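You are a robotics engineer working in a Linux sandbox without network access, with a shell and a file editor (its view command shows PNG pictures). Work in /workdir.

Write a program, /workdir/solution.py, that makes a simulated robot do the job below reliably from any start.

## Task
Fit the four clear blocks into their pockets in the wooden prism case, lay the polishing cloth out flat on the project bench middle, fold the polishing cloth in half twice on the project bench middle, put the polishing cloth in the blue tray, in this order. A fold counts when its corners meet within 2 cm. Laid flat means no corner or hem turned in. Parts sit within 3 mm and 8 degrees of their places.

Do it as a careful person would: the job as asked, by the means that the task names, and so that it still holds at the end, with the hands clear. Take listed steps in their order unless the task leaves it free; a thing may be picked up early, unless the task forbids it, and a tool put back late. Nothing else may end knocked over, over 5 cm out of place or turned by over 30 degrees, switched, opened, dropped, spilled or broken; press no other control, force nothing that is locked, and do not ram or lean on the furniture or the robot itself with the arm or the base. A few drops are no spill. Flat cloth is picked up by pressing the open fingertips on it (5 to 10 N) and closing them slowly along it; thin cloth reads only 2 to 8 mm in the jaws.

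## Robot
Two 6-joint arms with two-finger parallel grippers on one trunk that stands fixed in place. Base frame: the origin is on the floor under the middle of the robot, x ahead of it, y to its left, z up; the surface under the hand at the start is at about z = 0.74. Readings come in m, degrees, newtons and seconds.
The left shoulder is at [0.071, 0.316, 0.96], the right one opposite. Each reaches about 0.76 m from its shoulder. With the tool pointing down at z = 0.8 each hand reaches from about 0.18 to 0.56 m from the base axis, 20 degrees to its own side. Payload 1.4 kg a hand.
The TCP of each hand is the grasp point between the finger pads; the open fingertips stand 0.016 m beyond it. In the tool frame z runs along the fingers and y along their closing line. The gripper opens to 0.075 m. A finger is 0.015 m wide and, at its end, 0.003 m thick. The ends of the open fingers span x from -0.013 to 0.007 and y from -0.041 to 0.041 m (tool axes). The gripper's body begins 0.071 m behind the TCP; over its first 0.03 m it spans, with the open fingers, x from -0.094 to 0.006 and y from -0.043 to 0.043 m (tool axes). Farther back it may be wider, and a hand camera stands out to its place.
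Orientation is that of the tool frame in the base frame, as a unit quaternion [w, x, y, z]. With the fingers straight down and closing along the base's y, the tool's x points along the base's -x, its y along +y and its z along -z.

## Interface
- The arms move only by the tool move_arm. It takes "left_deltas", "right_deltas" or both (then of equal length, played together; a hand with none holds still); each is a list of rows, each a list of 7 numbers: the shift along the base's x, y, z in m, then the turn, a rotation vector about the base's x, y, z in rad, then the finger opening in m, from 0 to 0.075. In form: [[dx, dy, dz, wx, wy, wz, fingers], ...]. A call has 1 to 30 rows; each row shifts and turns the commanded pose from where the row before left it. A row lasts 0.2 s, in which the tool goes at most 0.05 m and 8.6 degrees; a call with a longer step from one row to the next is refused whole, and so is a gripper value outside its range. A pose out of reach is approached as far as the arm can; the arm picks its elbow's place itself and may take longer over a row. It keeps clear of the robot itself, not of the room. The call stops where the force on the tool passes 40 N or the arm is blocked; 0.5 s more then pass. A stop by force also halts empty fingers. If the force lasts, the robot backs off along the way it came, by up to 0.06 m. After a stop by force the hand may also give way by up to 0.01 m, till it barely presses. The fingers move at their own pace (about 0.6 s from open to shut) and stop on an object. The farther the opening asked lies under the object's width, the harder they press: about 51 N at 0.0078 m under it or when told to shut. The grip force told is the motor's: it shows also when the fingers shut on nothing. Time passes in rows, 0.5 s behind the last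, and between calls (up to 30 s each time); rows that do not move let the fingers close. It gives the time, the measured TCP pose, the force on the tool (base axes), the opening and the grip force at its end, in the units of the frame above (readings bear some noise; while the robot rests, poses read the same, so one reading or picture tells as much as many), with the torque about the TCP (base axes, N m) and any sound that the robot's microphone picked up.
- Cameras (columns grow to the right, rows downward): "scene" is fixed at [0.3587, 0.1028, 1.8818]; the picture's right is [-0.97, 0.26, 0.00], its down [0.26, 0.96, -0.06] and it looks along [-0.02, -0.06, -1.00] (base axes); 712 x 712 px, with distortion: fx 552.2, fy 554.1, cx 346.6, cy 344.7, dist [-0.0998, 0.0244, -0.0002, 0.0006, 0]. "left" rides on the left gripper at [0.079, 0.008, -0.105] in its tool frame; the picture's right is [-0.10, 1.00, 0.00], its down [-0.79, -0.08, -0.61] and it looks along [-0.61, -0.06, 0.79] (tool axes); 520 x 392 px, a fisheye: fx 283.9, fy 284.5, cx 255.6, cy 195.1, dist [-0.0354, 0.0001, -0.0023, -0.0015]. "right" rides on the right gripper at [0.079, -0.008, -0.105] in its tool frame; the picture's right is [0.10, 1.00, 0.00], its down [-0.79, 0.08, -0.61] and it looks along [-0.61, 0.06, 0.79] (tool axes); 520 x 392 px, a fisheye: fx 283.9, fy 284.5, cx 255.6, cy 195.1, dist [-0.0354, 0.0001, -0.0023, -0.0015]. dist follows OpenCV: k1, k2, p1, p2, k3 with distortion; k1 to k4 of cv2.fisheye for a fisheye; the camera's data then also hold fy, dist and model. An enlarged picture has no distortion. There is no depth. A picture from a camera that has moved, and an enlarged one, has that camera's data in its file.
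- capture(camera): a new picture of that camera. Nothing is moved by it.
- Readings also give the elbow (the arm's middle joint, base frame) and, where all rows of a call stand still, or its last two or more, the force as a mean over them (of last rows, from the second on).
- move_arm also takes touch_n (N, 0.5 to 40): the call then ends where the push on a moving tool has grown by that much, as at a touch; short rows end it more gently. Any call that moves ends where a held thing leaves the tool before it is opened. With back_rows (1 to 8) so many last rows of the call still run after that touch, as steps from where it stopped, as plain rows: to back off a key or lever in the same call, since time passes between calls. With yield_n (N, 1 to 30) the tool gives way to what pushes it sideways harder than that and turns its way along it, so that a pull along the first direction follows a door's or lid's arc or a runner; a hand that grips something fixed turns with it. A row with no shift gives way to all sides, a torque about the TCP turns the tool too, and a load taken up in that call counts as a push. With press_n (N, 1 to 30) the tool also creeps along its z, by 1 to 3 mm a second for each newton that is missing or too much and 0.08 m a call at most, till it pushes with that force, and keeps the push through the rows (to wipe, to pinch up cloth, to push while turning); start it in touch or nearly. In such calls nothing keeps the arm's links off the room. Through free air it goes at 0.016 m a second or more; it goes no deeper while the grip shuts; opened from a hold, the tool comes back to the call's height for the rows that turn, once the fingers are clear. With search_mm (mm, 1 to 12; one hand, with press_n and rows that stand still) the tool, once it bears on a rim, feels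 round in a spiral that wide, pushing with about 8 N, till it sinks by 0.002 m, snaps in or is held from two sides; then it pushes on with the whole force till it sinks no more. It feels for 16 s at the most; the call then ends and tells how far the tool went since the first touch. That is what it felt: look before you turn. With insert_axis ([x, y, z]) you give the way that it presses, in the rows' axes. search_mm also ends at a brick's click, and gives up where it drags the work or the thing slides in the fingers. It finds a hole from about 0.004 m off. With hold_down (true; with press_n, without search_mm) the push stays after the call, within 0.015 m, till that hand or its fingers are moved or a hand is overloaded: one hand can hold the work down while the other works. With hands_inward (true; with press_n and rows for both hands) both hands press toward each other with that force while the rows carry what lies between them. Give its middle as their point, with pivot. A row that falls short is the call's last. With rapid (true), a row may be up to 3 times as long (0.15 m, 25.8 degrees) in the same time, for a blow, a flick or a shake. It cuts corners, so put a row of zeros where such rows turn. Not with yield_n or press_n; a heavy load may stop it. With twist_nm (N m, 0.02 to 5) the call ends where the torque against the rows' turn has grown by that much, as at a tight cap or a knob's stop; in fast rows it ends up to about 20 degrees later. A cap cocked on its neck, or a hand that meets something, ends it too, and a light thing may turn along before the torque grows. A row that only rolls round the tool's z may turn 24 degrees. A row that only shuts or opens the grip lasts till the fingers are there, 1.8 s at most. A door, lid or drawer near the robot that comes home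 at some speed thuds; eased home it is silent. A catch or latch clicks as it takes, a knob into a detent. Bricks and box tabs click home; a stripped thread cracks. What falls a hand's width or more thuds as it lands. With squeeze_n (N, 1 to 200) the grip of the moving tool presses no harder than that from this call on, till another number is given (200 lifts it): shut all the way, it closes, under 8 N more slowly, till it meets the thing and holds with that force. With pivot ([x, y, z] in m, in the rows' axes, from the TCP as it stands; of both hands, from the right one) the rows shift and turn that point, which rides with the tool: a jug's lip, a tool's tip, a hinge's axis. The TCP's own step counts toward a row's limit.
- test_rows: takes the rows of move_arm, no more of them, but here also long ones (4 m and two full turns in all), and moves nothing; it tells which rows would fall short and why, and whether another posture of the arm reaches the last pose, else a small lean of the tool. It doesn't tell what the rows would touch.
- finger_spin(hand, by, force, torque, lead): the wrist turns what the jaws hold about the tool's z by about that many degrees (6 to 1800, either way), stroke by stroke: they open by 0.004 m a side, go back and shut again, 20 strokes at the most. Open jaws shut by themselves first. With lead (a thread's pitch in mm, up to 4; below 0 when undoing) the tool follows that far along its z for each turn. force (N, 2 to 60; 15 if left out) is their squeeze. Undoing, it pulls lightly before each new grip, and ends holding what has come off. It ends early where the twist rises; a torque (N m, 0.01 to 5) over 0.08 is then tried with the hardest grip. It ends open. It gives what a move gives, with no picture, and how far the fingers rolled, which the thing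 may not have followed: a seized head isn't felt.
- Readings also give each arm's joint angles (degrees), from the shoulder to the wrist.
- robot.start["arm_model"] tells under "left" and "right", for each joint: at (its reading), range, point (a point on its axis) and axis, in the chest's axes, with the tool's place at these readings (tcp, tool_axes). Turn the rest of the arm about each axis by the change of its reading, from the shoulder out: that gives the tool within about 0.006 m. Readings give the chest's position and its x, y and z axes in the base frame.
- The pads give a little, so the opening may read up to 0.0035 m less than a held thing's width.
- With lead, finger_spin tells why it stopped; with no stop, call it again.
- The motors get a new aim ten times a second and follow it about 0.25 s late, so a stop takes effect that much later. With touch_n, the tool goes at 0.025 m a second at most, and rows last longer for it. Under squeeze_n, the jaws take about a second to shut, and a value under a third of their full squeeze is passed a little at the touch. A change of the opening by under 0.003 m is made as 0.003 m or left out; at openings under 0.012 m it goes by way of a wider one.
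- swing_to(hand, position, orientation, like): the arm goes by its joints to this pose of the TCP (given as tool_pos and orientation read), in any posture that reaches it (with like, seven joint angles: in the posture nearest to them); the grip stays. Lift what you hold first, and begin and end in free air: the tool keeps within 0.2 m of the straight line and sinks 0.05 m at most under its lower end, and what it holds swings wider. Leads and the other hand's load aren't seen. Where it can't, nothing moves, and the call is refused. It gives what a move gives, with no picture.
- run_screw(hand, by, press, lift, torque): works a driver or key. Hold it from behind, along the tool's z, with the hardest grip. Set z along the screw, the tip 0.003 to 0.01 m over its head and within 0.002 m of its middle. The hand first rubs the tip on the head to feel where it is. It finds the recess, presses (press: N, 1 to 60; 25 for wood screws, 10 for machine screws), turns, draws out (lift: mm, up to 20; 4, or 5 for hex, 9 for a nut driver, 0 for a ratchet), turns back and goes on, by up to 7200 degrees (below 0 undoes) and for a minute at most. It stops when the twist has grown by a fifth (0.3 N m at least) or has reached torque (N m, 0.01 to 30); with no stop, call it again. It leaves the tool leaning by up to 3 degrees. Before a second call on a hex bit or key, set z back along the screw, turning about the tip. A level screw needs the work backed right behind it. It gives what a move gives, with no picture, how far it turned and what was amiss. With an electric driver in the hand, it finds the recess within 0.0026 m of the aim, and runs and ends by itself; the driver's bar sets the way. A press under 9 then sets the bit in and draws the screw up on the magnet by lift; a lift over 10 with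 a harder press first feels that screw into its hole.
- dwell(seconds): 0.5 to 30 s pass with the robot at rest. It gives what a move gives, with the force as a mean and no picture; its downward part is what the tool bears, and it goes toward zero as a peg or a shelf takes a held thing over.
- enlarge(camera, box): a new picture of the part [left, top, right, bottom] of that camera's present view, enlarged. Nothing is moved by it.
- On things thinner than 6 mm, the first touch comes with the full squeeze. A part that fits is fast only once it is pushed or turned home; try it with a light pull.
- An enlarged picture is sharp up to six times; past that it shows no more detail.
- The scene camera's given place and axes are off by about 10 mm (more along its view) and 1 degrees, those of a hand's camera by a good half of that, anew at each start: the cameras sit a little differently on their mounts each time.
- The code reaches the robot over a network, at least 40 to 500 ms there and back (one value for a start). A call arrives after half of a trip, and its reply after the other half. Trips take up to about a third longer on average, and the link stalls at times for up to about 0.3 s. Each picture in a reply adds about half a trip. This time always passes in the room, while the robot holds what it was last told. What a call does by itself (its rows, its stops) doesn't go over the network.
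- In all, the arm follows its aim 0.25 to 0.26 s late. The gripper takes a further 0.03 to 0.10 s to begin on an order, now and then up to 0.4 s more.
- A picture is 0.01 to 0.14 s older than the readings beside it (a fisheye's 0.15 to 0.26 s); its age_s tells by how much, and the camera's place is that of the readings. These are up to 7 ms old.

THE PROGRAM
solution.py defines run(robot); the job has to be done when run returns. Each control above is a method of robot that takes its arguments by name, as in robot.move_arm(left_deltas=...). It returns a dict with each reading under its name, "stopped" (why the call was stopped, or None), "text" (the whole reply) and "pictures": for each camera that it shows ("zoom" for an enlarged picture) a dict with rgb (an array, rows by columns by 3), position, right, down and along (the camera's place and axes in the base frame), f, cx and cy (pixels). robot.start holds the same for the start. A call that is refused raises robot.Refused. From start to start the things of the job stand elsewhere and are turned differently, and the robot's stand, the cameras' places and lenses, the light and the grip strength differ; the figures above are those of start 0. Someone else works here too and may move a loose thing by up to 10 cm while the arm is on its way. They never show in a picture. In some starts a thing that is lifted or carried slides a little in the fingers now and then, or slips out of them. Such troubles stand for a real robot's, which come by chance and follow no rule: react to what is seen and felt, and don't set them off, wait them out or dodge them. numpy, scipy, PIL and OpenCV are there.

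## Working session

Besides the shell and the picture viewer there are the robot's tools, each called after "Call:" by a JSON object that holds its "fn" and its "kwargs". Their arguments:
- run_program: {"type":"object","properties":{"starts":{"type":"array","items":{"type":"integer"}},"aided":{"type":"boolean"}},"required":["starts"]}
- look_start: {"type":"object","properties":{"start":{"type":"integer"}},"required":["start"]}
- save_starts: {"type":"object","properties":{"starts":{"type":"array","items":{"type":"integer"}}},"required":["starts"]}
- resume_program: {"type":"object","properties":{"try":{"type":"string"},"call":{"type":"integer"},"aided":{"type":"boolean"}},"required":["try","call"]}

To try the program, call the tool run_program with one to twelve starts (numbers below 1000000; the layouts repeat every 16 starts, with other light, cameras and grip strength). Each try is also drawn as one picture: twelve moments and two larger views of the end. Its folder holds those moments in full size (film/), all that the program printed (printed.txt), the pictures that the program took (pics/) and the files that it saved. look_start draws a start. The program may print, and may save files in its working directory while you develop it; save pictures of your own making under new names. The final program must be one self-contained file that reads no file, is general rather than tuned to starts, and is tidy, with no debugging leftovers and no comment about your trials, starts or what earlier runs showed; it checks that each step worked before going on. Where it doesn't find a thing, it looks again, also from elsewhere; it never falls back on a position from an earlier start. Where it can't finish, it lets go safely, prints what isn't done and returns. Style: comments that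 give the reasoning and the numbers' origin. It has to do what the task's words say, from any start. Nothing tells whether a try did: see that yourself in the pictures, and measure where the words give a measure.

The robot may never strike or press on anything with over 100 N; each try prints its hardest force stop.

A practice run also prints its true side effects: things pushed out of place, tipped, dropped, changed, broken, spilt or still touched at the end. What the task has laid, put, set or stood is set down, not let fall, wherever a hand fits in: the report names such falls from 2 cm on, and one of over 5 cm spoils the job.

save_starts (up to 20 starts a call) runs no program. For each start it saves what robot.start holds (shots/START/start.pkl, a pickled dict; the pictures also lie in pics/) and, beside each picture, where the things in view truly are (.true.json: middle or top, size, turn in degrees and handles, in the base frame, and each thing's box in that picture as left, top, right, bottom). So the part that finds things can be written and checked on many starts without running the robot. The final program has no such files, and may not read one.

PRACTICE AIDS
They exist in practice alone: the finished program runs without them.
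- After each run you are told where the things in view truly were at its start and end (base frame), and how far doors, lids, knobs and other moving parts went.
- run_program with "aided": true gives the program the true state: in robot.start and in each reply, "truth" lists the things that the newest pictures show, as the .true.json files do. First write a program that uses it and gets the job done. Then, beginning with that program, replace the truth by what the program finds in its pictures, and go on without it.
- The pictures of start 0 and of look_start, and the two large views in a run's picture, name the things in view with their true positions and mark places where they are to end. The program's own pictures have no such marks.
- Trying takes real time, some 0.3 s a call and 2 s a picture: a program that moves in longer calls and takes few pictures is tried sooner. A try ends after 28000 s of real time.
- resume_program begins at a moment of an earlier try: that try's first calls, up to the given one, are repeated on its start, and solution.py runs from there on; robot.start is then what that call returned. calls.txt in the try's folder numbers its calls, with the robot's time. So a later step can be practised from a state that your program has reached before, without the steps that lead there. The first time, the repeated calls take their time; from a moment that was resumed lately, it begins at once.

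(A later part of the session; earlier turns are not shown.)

```bash
cd /workdir; cat src/j_cloth.py; cat src/k_clothhands.py
```

```text
# ---------------------------------------------------------------------------
# Seeing the cloth
# ---------------------------------------------------------------------------

SIDE = 0.35

Tip = namedtuple("Tip", "place inward clean")      # clean: from 0 to 1, how like a corner of the cloth it is


def redness(rgb):
    return np.log((rgb[..., 0] + 8) / (rgb[..., 1] + 8))


def line_through(points):
    """The line that fits the points: their middle, its direction from first to last, and how far they stray."""
    middle = points.mean(0)
    _, spreads, axes = np.linalg.svd(points - middle, full_matrices=False)
    return middle, axes[0] * np.sign(axes[0] @ (points[-1] - points[0])), spreads[1] / math.sqrt(len(points))


class Lie:
    """How the cloth lies, by its outline seen from above."""

    def __init__(self, view, low, high, bare=0.05):
        """`bare` is the redness of the bench."""
        self.bounds, self.bare = (low, high), bare
        self.plan, mask = self.cloth_in(view)
        plan = self.plan
        self.cloth_at_first = mask
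        core = blobs_in(ndimage.binary_opening(mask, iterations=5), 0.003, plan.step)
        if not core:
            raise Trouble("the cloth can't be seen")
        self.mask = ndimage.binary_fill_holes(ndimage.binary_dilation(core[0], iterations=15, mask=ndimage.binary_opening(mask)))
        contour = max(cv2.findContours(self.mask.astype(np.uint8), cv2.RETR_EXTERNAL, cv2.CHAIN_APPROX_NONE)[0], key=len)
        if cv2.contourArea(contour, oriented=True) < 0:
            contour = np.ascontiguousarray(contour[::-1])
        self.rim = plan.place(contour[:, 0])        # anticlockwise
        self.vertices = plan.place(cv2.approxPolyDP(contour, 5, True)[:, 0])
        self.share = self.mask.sum() * plan.step ** 2 / SIDE ** 2
        self.middle = plan.xy[self.mask].mean(0)
        self.depths = cv2.distanceTransform(self.mask.astype(np.uint8), cv2.DIST_L2, 5) * plan.step

    def cloth_in(self, view):
        plan = Plan(view, *self.bounds, 0.001, BENCH_Z + 0.002)
        return plan, plan.seen & (redness(cv2.GaussianBlur(plan.rgb, (0, 0), 0.8)) > self.bare + CLOTH_RED)

    def strayed(self, view):
        """The area of cloth that a later view shows outside this outline; parts of it may be hidden."""
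        outside = self.cloth_in(view)[1] & ~ndimage.binary_dilation(self.cloth_at_first, iterations=3)
        return ndimage.binary_opening(outside).sum() * self.plan.step ** 2

    def depth(self, points):
        """How far points lie inside the outline; 0 outside."""
        return sample(self.depths, (np.asarray(points)[..., :2] - self.plan.low) / self.plan.step)

    def rim_from(self, point):
        return np.roll(self.rim, -np.linalg.norm(self.rim - point, axis=1).argmin(), 0)

    def tips(self):
        """The pointed places of the outline. At a corner of the cloth two straight hems meet squarely."""
        tips = []
        for point in self.vertices:
            rim = self.rim_from(point)
            (a, onward, stray_a), (b, back, stray_b) = line_through(rim[6:55]), line_through(rim[-6:-55:-1])
            angle = (heading(back) - heading(onward)) % (2 * math.pi)
            if 0 < angle < 145 * DEG:
                meeting = a + onward * cross2(b - a, back) / cross2(onward, back)
                blunt = np.linalg.norm(rim - meeting, axis=1).min()
                clean = math.exp(-((angle - 90 * DEG) / (22 * DEG)) ** 2 - ((stray_a + stray_b) / 0.005) ** 2 - (blunt / 0.011) ** 2)
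                tips.append(Tip(meeting if blunt < 0.005 else point, unit(onward + back), clean))
        return tips

    def bulge(self, a, b):
        """How far the shorter stretch of the outline between two of its points strays from a straight line."""
        rim = self.rim_from(a)
        end = np.linalg.norm(rim - b, axis=1).argmin()
        return min(np.abs(cross2(part - a, unit(b - a))).max() for part in (rim[:end + 1], rim[end:]))

    def quadrangle(self):
        """The four corners (anticlockwise) at which lines along the outline's sides meet, and how far
        that figure and the outline are apart at the worst place."""
        corners = cv2.boxPoints(cv2.minAreaRect(self.rim.astype(np.float32))).astype(float)
        corners = corners[::int(np.sign(cross2(corners[1] - corners[0], corners[2] - corners[1])))]
        for _ in range(3):
            lines = []
            for a, b in zip(corners, np.roll(corners, -1, 0)):
                nearest = cdist(np.linspace(a, b, 41)[4:-4], self.rim).argmin(1)
                lines.append(line_through(self.rim[nearest])[:2])
            corners = np.array([p + u * cross2(q - p, v) / (cross2(u, v) + 1e-9) for (p, u), (q, v) in zip(lines[-1:] + lines, lines)])
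        apart = cdist(np.linspace(corners, np.roll(corners, -1, 0), 100).reshape(-1, 2), self.rim)
        return corners, max(apart.min(0).max(), apart.min(1).max())


def side_lengths(corners):
    return np.linalg.norm(np.roll(corners, -1, 0) - corners, axis=1)


def halving_line(corners, direction):
    """The middles of the two opposite sides whose connection runs most nearly in this direction."""
    middles = at_height((corners + np.roll(corners, -1, 0)) / 2, BENCH_Z)
    first = max(range(4), key=lambda i: unit(middles[i - 2] - middles[i]) @ along(direction))
    return middles[first], middles[first - 2]


# ---------------------------------------------------------------------------
# Handling cloth. Moves are given for the fingertips; the hands lean as their reach demands.
# ---------------------------------------------------------------------------

FINGERTIP = vec(0.004, 0, TIP)
PINCH_SPAN = 0.04       # a narrower pinch often fails to raise a pleat in this cloth
PINCH_FORCE = 8.0

# Where the fingertips are to be. `roll` tips the wrist to the right of `facing`; `lean` is free if not given.
Goal = namedtuple("Goal", "tip facing roll lean", defaults=(0.0, None))


def fingertip(T):
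    return apply(T, FINGERTIP)


def tip_pose(goal, facing, lean):
    R = turn(along(facing) * goal.roll) @ tool_axes(facing, lean)
    return pose(R, goal.tip - R @ FINGERTIP)


def goal_of(T):
    facing, roll = wrap(heading(T[:3, 1]) - math.pi / 2), math.asin(T[2, 1])
    return Goal(fingertip(T), facing, roll, math.atan2(T[:3, 2] @ along(facing), -T[2, 2] / math.cos(roll)))


def stance_of(T):
    return vec(*goal_of(T)[1::2])


class ClothHands:
    def __init__(self, place):
        self.place, self.rig, self.room = place, place.rig, place.room
        self.facing_play = 30 * DEG

    def strain(self, hand, goal, stance, other=None):
        """How awkward a stance (facing, lean) is at a goal; from 50 on it can't be taken.
        `other` is the bulk of the other arm."""
        T = tip_pose(goal, *stance)
        q = hand.joints(T)
        margins = vec((spare(q) - 2 * DEG) / (12 * DEG), self_clearance(q) / 0.02,
                      (self.room.body_clearance(hand, T) - 0.005) / 0.02,
                      1 if other is None else (space_between(hand.bulk(T), other) - 0.015) / 0.04)
        leaning = (stance[1] - 10 * DEG) / (40 * DEG) if goal.lean is None else (stance[1] - goal.lean) / (8 * DEG)
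        return ((wrap(stance[0] - goal.facing) / self.facing_play) ** 2 + leaning ** 2
                + 3 * (np.maximum(0, 1 - margins) ** 2).sum() + 50 * (margins.min() < 0))

    def best_stance(self, hand, goal, near=None, other=None):
        """(strain, stance) at a goal; the search starts from the stance `near`."""
        def best_of(stances):
            return min((self.strain(hand, goal, stance, other), *stance) for stance in stances)

        best = best_of([(goal.facing, goal.lean or 0.0)] + ([] if near is None else [near]))
        if best[0] > 50 or near is None:
            best = min(best, best_of(itertools.product(goal.facing + vec(-50, -25, 0, 25, 50) * DEG, np.arange(-16, 90, 11) * DEG)))
        for step in vec(8, 4, 2) * DEG:
            while (nearby := best_of(best[1:] + step * np.array([[1, 0], [-1, 0], [0, 1], [0, -1]])))[0] < best[0]:
                best = nearby
        return best[0], vec(*best[1:])

    def poses_for(self, goals, near=None):
        """The summed strain and the tool poses for {hand: goal}, with the arms clear of each other."""
        stances, strains = {hand: near and stance_of(near[hand]) for hand in goals}, {}
        bulks = {}
        for hand in list(goals) * len(goals):
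            other = next((bulk for owner, bulk in bulks.items() if owner is not hand), None)
            strains[hand], stances[hand] = self.best_stance(hand, goals[hand], stances[hand], other)
            bulks[hand] = hand.bulk(tip_pose(goals[hand], *stances[hand]))
            if len(bulks) == 2 and space_between(*bulks.values()) > 0.055:
                break
        return sum(strains.values()), {hand: tip_pose(goals[hand], *stances[hand]) for hand in goals}

    def steady(self, stations):
        """A hand that changes its lean twists what it has pinched. Finds for each hand the way round and the one
        lean that suit all stations best; gives the strain, and the stations with that filled in."""
        options = {}
        for hand in stations[0]:
            rated = []
            for sense, lean in itertools.product((1, -1), np.arange(-20, 46, 5) * DEG):
                goals = [Goal(tip, facing + (sense < 0) * math.pi, roll * sense, lean) for tip, facing, roll, _ in (s[hand] for s in stations)]
                rated.append((sum(self.strain(hand, goal, goal[1::2]) for goal in goals) + (lean / (60 * DEG)) ** 2, goals))
            options[hand] = [(strain, goals, [hand.bulk(tip_pose(goal, *goal[1::2])) for goal in goals])
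                             for strain, goals in sorted(rated, key=lambda option: option[0])[:12]]

        def together(pair):
            spaces = [space_between(*bulks) for bulks in zip(*(option[2] for option in pair))] if len(pair) == 2 else []
            return sum(option[0] for option in pair) + sum(3 * max(0, 1 - (space - 0.015) / 0.04) ** 2 + 50 * (space < 0.015) for space in spaces)

        best = min(itertools.product(*options.values()), key=together)
        return together(best), [dict(zip(options, goals)) for goals in zip(*(option[1] for option in best))]

    def lead(self, *stations, speed=0.12):
        """Leads hands together through stations, each {hand: goal}. Says whether they got there."""
        hands = list(stations[0])
        poses, ways = {hand: hand.aim for hand in hands}, {hand: [] for hand in hands}
        last = np.array([np.hstack(goal_of(hand.aim)[:3]) for hand in hands])
        for station in stations:
            end = np.array([np.hstack(station[hand][:3]) for hand in hands])
            end[:, 3] = last[:, 3] + wrap(end[:, 3] - last[:, 3])
            pieces = int(max(np.linalg.norm((end - last)[:, :3], axis=1).max() / 0.06, np.abs(end - last)[:, 3].max() / (15 * DEG))) + 1
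            for marks in np.linspace(last, end, pieces + 1)[1:]:
                strain, onward = self.poses_for({hand: Goal(mark[:3], *mark[3:], station[hand].lean) for hand, mark in zip(hands, marks)}, poses)
                if strain > 50:
                    log('  strained', marks.ravel(), [stance_of(T) / DEG for T in onward.values()])
                rows = max(rows_needed(poses[hand], onward[hand], speed) for hand in hands)
                for hand in hands:
                    ways[hand] += line(poses[hand], onward[hand], rows=rows)
                poses = onward
            last = end
        return self.follow({hand: eased(hand.aim, way) for hand, way in ways.items()})

    def follow(self, ways):
        """Plays ways to their end. The robot stops when a pleat settles in the jaws just as when it slips out;
        the hands go on in both cases, and the next picture tells how the cloth lies."""
        for _ in range(4):
            stopped = self.rig.play(ways)
            if stopped:
                log('  STOP', stopped, [l for l in self.rig.robot.last['text'].split('\n') if 'row' in l], [hand.opening for hand in ways])
            if not stopped or "left the" not in stopped:
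                break
            row = np.argmin(sum(np.array([np.linalg.norm(gap(hand.at, T)[:3]) for T in way]) for hand, way in ways.items()))
            ways = {hand: way[row:] for hand, way in ways.items()}
        return not stopped

    def grip_for(self, hand, lie, point, facing):
        """(strain, pose) of the pinch nearest to a point that has both fingertips 8 mm inside the outline."""
        spots = at_height(box_points((-0.05, -0.05, 0), (0.05, 0.05, 0), (51, 51, 1))[:, :2] + point[:2], BENCH_Z)
        # Leaning as far as the bench allows, a hand reaches 0.63 m from its shoulder.
        costs = np.linalg.norm(spots[:, :2] - point[:2], axis=1) + 3 * np.maximum(0, np.linalg.norm((spots - hand.shoulder)[:, :2], axis=1) - 0.63)
        tip, stance = spots[np.argmin(costs + (lie.depth(spots) < 0.015))], None
        for _ in range(2):
            strain, stance = self.best_stance(hand, Goal(tip, facing), stance)
            across = along(stance[0] + math.pi / 2) * (PINCH_SPAN / 2 + 0.0015)
            tip = spots[np.argmin(costs + 20 * np.maximum(0, 0.008 - np.minimum(lie.depth(spots + across), lie.depth(spots - across))))]
        T = tip_pose(Goal(tip, facing), *stance)
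        return strain + 50 * (self.room.clearance(apply(raised(T, 0.004), finger_points(PINCH_SPAN)), bench=False) < 0.003), T

    def holds(self, hand):
        """Shut on nothing the jaws read 0; one pleat of this cloth reads 1.6 mm."""
        return hand.opening > 0.0007

    def hover(self, poses, span=PINCH_SPAN):
        """Takes hands through free air to just over their pinches."""
        goals = {hand: goal_of(raised(T, 0.085))._replace(lean=None) for hand, T in poses.items()}
        ways = {hand: free_way(self.room, hand, hand.aim, T) for hand, T in self.poses_for(goals, poses)[1].items()}
        if self.rig.play(ways, {hand: span for hand in ways}):
            log('  STOP hover', [l for l in self.rig.robot.last['text'].split('\n') if 'row' in l])

    def pinch(self, poses, force=PINCH_FORCE):
        """Presses the open fingertips on the cloth and shuts them slowly; says whether they all hold it."""
        rig, poses = self.rig, dict(poses)
        self.lead({hand: goal_of(raised(T, 0.035)) for hand, T in poses.items()}, {hand: goal_of(raised(T, 0.012)) for hand, T in poses.items()})
        ways = {}
        for hand, T in poses.items():
            log('   miss', (gap(raised(T, 0.012), hand.at) * S6).round(1))
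            poses[hand] = T = shifted(T, -np.clip(gap(hand.aim, hand.at)[:3], -0.004, 0.004) * vec(1, 1, 0))
            ways[hand] = line(hand.aim, T, rows=2) + line(T, hand.pressing(T, force), rows=3)
        if rig.play({hand: way + way[-1:] * 9 for hand, way in ways.items()}, {hand: hand.grip * np.r_[np.ones(6), np.linspace(1, 0, 8)] for hand in ways}):
            log('  STOP pinch', rig.robot.last['stopped'])
            rig.play({hand: way[-1:] * 4 for hand, way in ways.items()}, {hand: np.linspace(hand.opening, 0, 4) for hand in ways})
        for hand, T in poses.items():
            log('  ', rig.robot.n, hand.side, 'shut', (gap(T, hand.at) * S6).round(1), 'F', hand.force, hand.opening, rig.robot.last[hand.side + '_grasp_force'], (stance_of(T) / DEG).round())
        self.follow({hand: line(hand.aim, T, rows=2) + [raised(T, 0.012)] for hand, T in poses.items()})
        log('   up', [hand.opening for hand in poses])
        return all(map(self.holds, poses))

    def undo_pinch(self, outward, span=PINCH_SPAN):
        """Sets pinched cloth down and opens the jaws while they press on it, which pulls the pleat flat.
        Each hand gives way in its direction `outward`, so that its inner finger stays where it is."""
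        if any(fingertip(hand.aim)[2] > BENCH_Z + 0.03 for hand in outward):
            return self.let_go(*outward)
        ways, jaws = {}, np.r_[0, 0, 0, np.linspace(0.014, span + 0.004, 5), [span + 0.004] * 5]
        for hand, direction in outward.items():
            T = raised(hand.aim, BENCH_Z - fingertip(hand.aim)[2])
            across = T[:3, 1] * (T[:3, 1] @ direction)
            steps = [shifted(T, across * opening / 2) for opening in jaws[2:9]]
            ways[hand] = [T, hand.pressing(T, PINCH_FORCE / 2)] + [hand.pressing(step, PINCH_FORCE) for step in steps]
            ways[hand] += [steps[-1]] + line(steps[-1], raised(steps[-1], 0.04), rows=3)
        if self.rig.play(ways, {hand: jaws for hand in ways}):
            log('  STOP undo', self.rig.robot.last['stopped'])
            self.let_go(*outward, span=span)

    def stretch(self, span):
        """Moves the hands apart along y till the cloth between them is taut, which shows as their lag behind
        their aims (about 2 N at 6 mm each). Gives the distance of the fingertips with that pull eased."""
        left, right = self.rig.hands
        while True:
            distance = (fingertip(left.at) - fingertip(right.at))[1]
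            lag = (fingertip(left.aim) - fingertip(right.aim))[1] - distance
            if lag > 0.012 or distance > 1.4 * SIDE or not (self.holds(left) and self.holds(right)):
                return distance - 0.25 * lag
            step = 0.009 + max(0, span - distance) / 2
            if not self.lead({hand: goal_of(shifted(hand.aim, EY * hand.sign * step)) for hand in (left, right)}, speed=0.08):
                return distance

    def let_go(self, *hands, span=PINCH_SPAN):
        """Opens the jaws and draws the fingers out along themselves."""
        self.rig.play({hand: [hand.aim] * 4 for hand in hands}, {hand: np.linspace(0.014, span, 4) for hand in hands})
        self.lead({hand: goal_of(shifted(hand.aim, 0.02 * EZ - 0.04 * hand.aim[:3, 2])) for hand in hands})

    def shove(self, grips, middle, to, turned):
        """Slides and turns folded cloth under the open fingertips; its plies hold to each other better than
        to the bench. `grips` gives each hand its goal on the cloth, whose `middle` is to go `to`."""
        self.facing_play = 5 * DEG
        reach = max(np.linalg.norm(goal.tip - middle) for goal in grips.values())
        count = int(max(abs(turned) / (4.5 * DEG), (np.linalg.norm(to - middle) + abs(turned) * reach) / 0.014)) + 1
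        steps = []
        for share in np.arange(count + 1) / count:
            carried = pose(turn(EZ * turned * share), middle + (to - middle) * share + 0.004 * EZ)
            goals = {hand: Goal(apply(carried, goal.tip - middle), goal.facing + turned * share) for hand, goal in grips.items()}
            steps.append(self.poses_for(goals, steps[-1] if steps else None)[1])
        self.hover(steps[0], OPEN)
        self.lead({hand: goal_of(raised(T, 0.014)) for hand, T in steps[0].items()})
        ways = {}
        for hand in grips:
            pressed = [hand.pressing(step[hand], 7) for step in steps]
            ways[hand] = (line(hand.aim, steps[0][hand], rows=2) + line(steps[0][hand], pressed[0], rows=3) + pressed[1:] + pressed[-1:]
                          + line(steps[-1][hand], raised(steps[-1][hand], 0.04), rows=4))
        self.follow(ways)
        log(' shove', [hand.side for hand in grips], turned / DEG)
```

```bash
cd /workdir; cat src/l_clothjob.py; cat src/e32.py; cat src/cm.py
```

```text
# ---------------------------------------------------------------------------
# The cloth: laying it out, folding it, and putting it away
# ---------------------------------------------------------------------------

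LANE = SIDE + 0.04      # the width of bench that laying out needs

# How the hands take the line to be folded: how far from its ends, with what opening and push,
# and between which readings the jaws hold all plies.
Pinch = namedtuple("Pinch", "inset span force least most")
ONE_PLY = Pinch(0.012, 0.043, 10.0, 0.0007, 0.005)
TWO_PLIES = Pinch(0.017, 0.054, 18.0, 0.00205, 0.005)

# How the folded cloth is laid: where its middle is to be, the crease's heading, to which side of that the hands
# draw it (1: left), how far their wrists are tipped that way, and over what distance they come down.
Lay = namedtuple("Lay", "middle heading way roll run")


class ClothJob(ClothHands):
    def __init__(self, place):
        super().__init__(place)
        self.left, self.right = self.rig.hands
        self.near = max(0.26, self.room.front + 0.03)       # the near hem's place: no nearer can the hands pinch
        self.lane = None
        self.tray_home = None
        self.surround = None
        self.let_go_at = []     # (place, worth as a corner) where the hands last held the cloth
        self.trail = None       # the direction in which it trailed from there
        self.missed = []

    def look(self):
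        """How the cloth lies, by an enlarged picture with the arms out of the way."""
        for board_in_view in (False, False, True):
            self.place.park(board_in_view)
            plan = self.place.bench_map(self.rig.look())
            for blob in blobs_in(ndimage.binary_opening(plan.logs[..., 0] - plan.logs[..., 1] > CLOTH_RED, iterations=3), 0.004, plan.step)[:1]:
                surround = (hull_of(plan.xy[blob])[:, None] + arc(0.035, 0, 315, 7)).reshape(-1, 2)
                self.surround = at_height(surround, BENCH_Z)
                lie = Lie(self.rig.look(None, self.surround), surround.min(0) - 0.015, surround.max(0) + 0.015, plan.bare[0] - plan.bare[1])
                self.rig.robot.note('lie', tag=self.tag, low=surround.min(0), high=surround.max(0)); truth_log(self.rig, self.tag, lie)
                return lie
        raise Trouble("the cloth can't be seen")

    def still_lies(self, lie):
        """Someone may have moved the cloth while the hands were on their way."""
        area = lie.strayed(self.rig.look(None, self.surround)); log('   strayed', round(area * 1e6))
        return area < 0.0004

    def slide_tray(self, shift):
        """Takes the tray by the middle of its right wall and slides it along the bench."""
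        rig, hand, T = self.rig, self.right, self.place.pose_of(TRAY)
        yaw = wrap(yaw_of(T), math.pi / 2)
        wall = T[:3, 3] + along(yaw - math.pi / 2) * (TRAY_SIDE / 2 - 0.002) + 0.011 * EZ
        self.facing_play = 3 * DEG
        self.hover(self.poses_for({hand: Goal(wall, yaw)})[1], 0.035)
        self.lead({hand: Goal(wall, yaw)}, speed=0.08)
        rig.set_grip(hand, 0, rows=5); log('   tray grip', hand.opening, hand.force)
        self.lead({hand: Goal(wall + shift, yaw)}, speed=0.08)
        rig.set_grip(hand, 0.035, rows=3)
        self.lead({hand: Goal(wall + shift + 0.07 * EZ, yaw)})
        self.place.park()
        found = self.place.find(TRAY)
        self.place.enter(TRAY, found[0] if found else shifted(T, shift))

    def make_room(self):
        """Chooses a lane over the bench's middle, between the tray and the things to its left.
        Where that is too narrow, or the cloth lies against the tray, the tray is slid aside for the time being."""
        room = self.room
        self.place.survey()
        outlines = {name: apply(T, at_height(round_the_rim(prism.outline, 0.01)[0], 0)) for name, (prism, T) in room.things.items()}
        room.things.pop("cloth", None)
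        tray, cloth = outlines.pop("tray"), outlines.pop("cloth", None)
        points = np.concatenate(list(outlines.values()))
        left = points[points[:, 0] < self.near + SIDE + 0.04, 1].min(initial=room.left)
        middle, right = room.left - 0.59, tray[:, 1].max()
        # Both arms reach best at y = 0.12, and no farther than to 0.22; the cloth keeps within 4 cm of the middle.
        self.lane = min(np.clip(np.clip(right + LANE / 2, 0.12, 0.22), middle - 0.04, middle + 0.04), left - LANE / 2)
        shift = self.lane - LANE / 2 - right
        if cloth is not None and cdist(cloth, tray).min() < 0.02:
            shift = min(shift, -0.05)
        log('lane', self.lane, 'middle', middle, 'left', left, 'right', right, 'shift', shift)
        if shift < -0.006:
            if self.tray_home is None:
                self.tray_home = self.place.pose_of(TRAY)[:3, 3]
            self.slide_tray(EY * (shift - 0.012))

    def tray_back(self):
        for _ in range(2):
            if self.tray_home is not None and np.linalg.norm(self.tray_home - self.place.pose_of(TRAY)[:3, 3]) > 0.015:
                self.slide_tray(self.tray_home - self.place.pose_of(TRAY)[:3, 3])

    # Laying out. Hung from two points and drawn over the bench, a cloth trails its true corners last,
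    # and they lie open. Hung from two neighbouring corners, it comes down flat.

    def choose_tips(self, lie):
        """The two tips that are likeliest to be neighbouring corners: their worth, the facing across
        the line between them, and the poses for pinching them."""
        rated = []
        for tip in lie.tips():
            held = [worth for place, worth in self.let_go_at if np.linalg.norm(place - tip.place) < 0.07 and lie.share < 0.85]
            worth = min([tip.clean] + held)
            score = 2 * worth - sum(np.linalg.norm(place - tip.place) < 0.03 for place in self.missed)
            if self.trail is not None and lie.share < 0.7:
                behind = lie.rim @ self.trail
                score += 0.8 * ((tip.place @ self.trail - behind.min()) / np.ptp(behind)) ** 2
            rated.append((tip.place, worth, score, bool(held) and worth < 0.3))
        options = []
        for (a, worth_a, score_a, stale_a), (b, worth_b, score_b, stale_b) in itertools.permutations(rated, 2):
            distance, facing = np.linalg.norm(b - a), wrap(heading(b - a) - math.pi / 2)
            if 0.15 < distance < 0.43 and abs(facing) < 105 * DEG:
                score = score_a + score_b - 3 * (stale_a and stale_b and lie.share < 0.7) + 2 * math.exp(-((distance - SIDE) / 0.1) ** 2)
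                if lie.share > 0.3:     # a hem is straight, and the hands lay best going away from the robot
                    score += math.exp(-(lie.bulge(a, b) / 0.03) ** 2) - 3 * ((lie.middle - a) @ along(facing)[:2] > 0)
                options.append((score, (a, b), (worth_a, worth_b), facing))
        best = (-5,)
        self.facing_play = 30 * DEG
        for score, places, worths, facing in sorted(options, key=lambda option: -option[0]):
            if score < best[0]:
                break
            grips = {hand: self.grip_for(hand, lie, place, facing) for hand, place in zip((self.right, self.left), places)}
            score -= 0.2 * sum(strain for strain, _ in grips.values())
            poses = {hand: T for hand, (_, T) in grips.items()}
            if score > best[0] and space_between(*(hand.bulk(T) for hand, T in poses.items())) > 0.015:
                best = (score, dict(zip(grips, worths)), facing, poses)
        log(' tips', [(r[0].round(3).tolist(), round(r[1], 2), round(r[2], 2), r[3]) for r in rated])
        if len(best) == 1:
            raise Trouble("no two corners of the cloth can be reached")
        log(' pair', round(best[0], 2), [fingertip(T)[:2] for T in best[3].values()], round(best[2] / DEG))
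        return best[1:]

    def rehang(self, lie):
        """One round of laying out."""
        worths, facing, poses = self.choose_tips(lie)
        self.rig.robot.note('pair', G=list(poses.values()))
        hands, tips = list(poses), {hand: fingertip(T) for hand, T in poses.items()}
        self.hover(poses)
        if not self.still_lies(lie):
            return
        if not self.pinch(poses):
            self.missed += [tips[hand][:2] for hand in hands if not self.holds(hand)]
            self.undo_pinch({hand: np.zeros(3) for hand in hands}); log(' missed')
            return
        # A pinched hem that is turned over stays turned in, so the hands draw the cloth the way it leaves them.
        # A heap is drawn toward the robot, which leaves its true corners where they are best taken next.
        way = 1 if lie.share > 0.3 and (lie.middle - tips[self.right][:2]) @ along(facing)[:2] < 0 else -1
        first, last = (0.215, self.near + SIDE - 0.005) if way > 0 else (0.63, self.near + 0.025)
        twist = {hand: wrap(stance_of(T)[0] - facing) for hand, T in poses.items()}

        def station(x, z, span):
            return {hand: Goal(vec(x, self.lane + hand.sign * span / 2, BENCH_Z + z), twist[hand]) for hand in hands}

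        span = np.linalg.norm(tips[self.left] - tips[self.right]) - PINCH_SPAN
        inward = along(facing + math.pi / 2) * PINCH_SPAN / 2
        self.lead({hand: Goal(tips[hand] + 0.09 * EZ - 0.04 * way * along(facing) - hand.sign * inward, facing + twist[hand]) for hand in hands},
                  station(first + 0.11 * way, 0.37, span), speed=0.16)
        span = self.stretch(span)
        # The cloth hangs 0.29 to 0.33 m long. Its lower hem must meet the bench at a shallow slant, or it is tucked under.
        end = station(last, 0.006, min(span, SIDE - 0.03))
        if not self.lead(station(first, 0.345, span), station(first, 0.315, span), station(first + 0.16 * way, 0.265, span),
                         station(last - 0.02 * way, 0.02, min(span, SIDE - 0.03)), end):
            self.lead(end)
        log(' laid', way, round(span, 3), [hand.opening for hand in hands])
        self.let_go_at = [(fingertip(hand.at)[:2], worths[hand]) for hand in hands]
        self.trail, self.missed = vec(-way, 0), []
        self.undo_pinch({hand: EY * hand.sign * (span < SIDE - 0.04) for hand in hands})

    def untuck(self, lie, corner):
        """A pleat pinched across a corner that is tucked under stiffens it, so that it springs out."""
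        outward = unit(corner - lie.middle)
        tip = at_height([corner - outward * (cdist([corner], lie.rim).min() + 0.025)], BENCH_Z)[0]
        self.facing_play = 10 * DEG
        strain, poses = min((self.poses_for({hand: Goal(tip, heading(outward) + turned)})
                             for hand in self.rig.hands for turned in (0, math.pi)), key=lambda option: option[0])
        log(' untuck', corner, strain); self.rig.robot.note('pair', G=list(poses.values()))
        if strain < 50:
            self.hover(poses)
            self.pinch(poses)
            self.undo_pinch({hand: np.zeros(3) for hand in poses})
            self.place.park()

    def lay_out(self):
        """Gives the cloth's lie once it is flat."""
        untucked = 2
        for attempt in range(10):
            self.tag = f'r{attempt}'
            lie = self.look()
            corners, flaw = lie.quadrangle()
            gaps, doubt = cdist(corners, lie.rim).min(1), 0.0005 * attempt
            if gaps.max() < 0.01 and flaw < 0.011 + doubt and side_lengths(corners).min() > SIDE - 0.011 - doubt:
                return lie
            tucked = [corner for corner, short in zip(corners, gaps) if 0.01 <= short < 0.05]
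            if lie.share > 0.85 and tucked and untucked < 1:
                untucked += 1
                for corner in tucked:
                    self.untuck(lie, corner)
            else:
                untucked = 0
                self.rehang(lie)
        raise Trouble("the cloth won't lie flat")

    # Folding. The hands pinch both ends of the line to be folded, lift it till the halves hang
    # side by side, and draw these out on the bench.

    def fold_way(self, ends, pinch, lay):
        """The stations from the pinch to the finished fold."""
        middle, angle = (ends[0] + ends[1]) / 2, heading(ends[1] - ends[0])
        span = np.linalg.norm(ends[1] - ends[0]) - 2 * pinch.inset
        onward = along(lay.heading + math.pi / 2) * lay.way
        end = lay.middle + onward * (SIDE / 4 - pinch.span / 2)
        start = end - onward * (lay.run + 0.03)

        def station(point, z, angle, roll):
            return {hand: Goal(point + EZ * z + along(angle) * hand.sign * span / 2, angle, -lay.way * roll) for hand in (self.right, self.left)}

        # The halves hang 0.15 to 0.165 m long.
        return ([station(middle, 0, angle, 0), station(middle, 0.07, angle, lay.roll / 3),
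                 station((middle + start) / 2, 0.185, (angle + lay.heading) / 2, lay.roll)]
                + [station(end - onward * back, z, lay.heading, lay.roll)
                   for back, z in ((lay.run + 0.03, 0.18), (lay.run, 0.158), (0.6 * lay.run, 0.115), (0.02, 0.02), (0, 0.008))])

    def fold(self, direction, pinch, lays, lie=None):
        """Folds the cloth along its middle line of about this direction; says whether that was carried out."""
        for attempt in range(5):
            lie = lie or self.look()
            ends = halving_line(lie.quadrangle()[0], direction)
            self.facing_play = 8 * DEG
            strain = math.inf
            for lay in lays:
                option = self.steady(self.fold_way(ends, pinch, lay))
                if option[0] < strain - 2:
                    (strain, stations), chosen = option, lay
                if strain < 8:
                    break
            log(' fold', round(strain, 1), chosen, [(round(g.facing / DEG), round(g.lean / DEG)) for g in stations[0].values()])
            poses = self.poses_for(stations[0])[1]
            self.rig.robot.note('pair', G=list(poses.values()))
            self.hover(poses, pinch.span)
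            if self.still_lies(lie):
                self.pinch(poses, pinch.force); fold_log(self.rig, 'up', poses)
                if all(pinch.least < hand.opening < pinch.most for hand in poses):
                    self.lead(*stations[1:4]); fold_log(self.rig, 'hang', {h: h.aim for h in poses})
                    self.lead(*stations[4:]); fold_log(self.rig, 'down', {h: h.aim for h in poses})
                    self.let_go(*poses, span=0.026)
                    return True
                self.undo_pinch({hand: np.zeros(3) for hand in poses}, pinch.span)
            lie = None
        return False

    def fold_twice(self, lie):
        y = min(self.lane, max(self.lane - 0.05, 0.11))
        self.fold(90 * DEG, ONE_PLY, [Lay(vec(0.42, self.lane, BENCH_Z), 90 * DEG, 1, roll * DEG, 0.24) for roll in (30, 20)], lie)
        self.tag = 'fold1'
        right, left = halving_line(self.look().quadrangle()[0], 90 * DEG)
        middle, facing = (right + left) / 2, heading(left - right)
        self.shove({hand: Goal(middle + along(facing) * hand.sign * 0.115, facing) for hand in (self.right, self.left)},
                   middle, vec(max(0.42, self.near + 0.16), y - 0.02, BENCH_Z), 5 * DEG - facing)
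        self.tag = 'turned'
        self.fold(105 * DEG, TWO_PLIES, [Lay(vec(x, y - 0.02, BENCH_Z), heading * DEG, 1, roll * DEG, 0.24)
                                         for roll in (32, 24) for heading in (100, 90) for x in (0.41, 0.39)])
        self.tag = 'fold2'
        return self.look()

    # Putting away

    def put_away(self, lie):
        T = self.place.pose_of(TRAY)
        tray, yaw = T[:3, 3], wrap(yaw_of(T), math.pi / 2)
        inward = along(yaw - math.pi / 2)
        back, crease = halving_line(lie.quadrangle()[0], 190 * DEG)
        for _ in range(2):
            askew = wrap(heading(inward) - heading(crease - back))
            if abs(askew) < 20 * DEG:
                break
            middle, to = (back + crease) / 2, tray - inward * 0.27
            self.facing_play = 5 * DEG
            hand, facing = min(itertools.product(self.rig.hands, vec(-135, -90, -45, 0, 45) * DEG), key=lambda option: sum(
                self.poses_for({option[0]: goal})[0] for goal in (Goal(middle, option[1]), Goal(to, option[1] + askew))))
            self.shove({hand: Goal(middle, facing)}, middle, to, 1.15 * askew)
            self.tag = 'shoved'
            back, crease = halving_line(self.look().quadrangle()[0], heading(crease - back) + 0.9 * askew)
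        self.facing_play = 8 * DEG
        tip, facing, end = crease + unit(back - crease) * 0.012, heading(crease - back) + math.pi / 2, tray + inward * 0.078
        marks = [(tray - inward * 0.145, 0.05), (tray - inward * 0.08, 0.05), (tray, 0.035), (end, 0.02), (end, 0.008)]
        _, stations = min((self.steady([{hand: Goal(tip, facing)}] + [{hand: Goal(point + EZ * z, yaw)} for point, z in marks])
                           for hand in self.rig.hands), key=lambda option: option[0])
        poses = self.poses_for(stations[0])[1]
        self.rig.robot.note('pair', G=list(poses.values()))
        self.hover(poses, 0.036)
        self.pinch(poses)
        self.lead(*stations[1:], speed=0.08)
        self.let_go(*poses)
        self.tag = 'tray'
        self.look()
        self.tray_back()
def run(robot):
    robot,rig,place,s=quick(robot); job=ClothJob(place)
    try:
        job.make_room()
        job.put_away(job.fold_twice(job.lay_out()))
    except Exception:
        import traceback; log(traceback.format_exc())
    log('end',robot.n,_tm.time()-robot.t0)
# cloth montage: python3 cm.py run starts... -> rows of the 'lie' views as maps (x up, y left) with true corners
from rp import *
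def lie_image(v,low,high,C=None,G=None,size=0.56,step=0.0012):
    c=(low+high)/2; plan=Plan(v,c-size/2,c+size/2,step,BENCH_Z+0.002); im=np.ascontiguousarray((plan.rgb*plan.seen[...,None]).astype(np.uint8).transpose(1,0,2)[::-1,::-1])
    def px(p): u=(np.asarray(p[:2])-plan.low)/step; return (int(im.shape[1]-1-u[1]),int(im.shape[0]-1-u[0]))
    for i,p in enumerate(C if C is not None else []): cv2.circle(im,px(p),7,(0,255,0),1); cv2.putText(im,str(i),(px(p)[0]+8,px(p)[1]),0,.45,(0,120,0))
    for T in G or []:
        p=apply(T,vec(.003,0,TIP)); cv2.line(im,px(p+T[:3,1]*.015),px(p-T[:3,1]*.015),(0,0,255),2)
    return im
def lies_of(run):
    L,cal,rig,V,tr=replay_cal(run); out=[]
    for n,name,kw,r in L:
        if name=='note:lie': v=V[n]; out.append([v,kw['low'],kw['high'],np.array(v.truth['polishing cloth']['own_corners']) if 'polishing cloth' in v.truth else None,[],kw['tag']+f' #{n}'])
        if name=='note:pair' and out: out[-1][4]=out[-1][4]+list(kw['G'])
    return out
if __name__=='__main__':
    run=sys.argv[1]; ims=[]; labels=[]; rows=[]
    skip=int(os.environ.get('SKIP',0)); size=int(os.environ.get('SIZE',380))
    for s in sys.argv[2:]: rows.append([(lie_image(*o[:5]),f's{s} {o[5]}') for o in lies_of(f'/workdir/runs/{run}_start{s}')][skip:])
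    cols=min(int(os.environ.get('COLS',5)),max(map(len,rows)))
    for r in rows:
        r=r+[(np.zeros((9,9,3),np.uint8),'')]*(-len(r)%cols if not os.environ.get('PACK') else 0); ims+=[a for a,b in r]; labels+=[b for a,b in r]
    tile(ims,cols,size,'/workdir/v/a.png',labels)
```

```bash
cd /workdir/src; COLS=10 SIZE=200 python3 cm.py 043 0 1 2 3 4 6; cp ../v/a.png ../v/a1.png; COLS=10 SIZE=200 python3 cm.py 043 7 9 10 12 13 5; cp ../v/a.png ../v/a2.png
```

```text
(no output)
```

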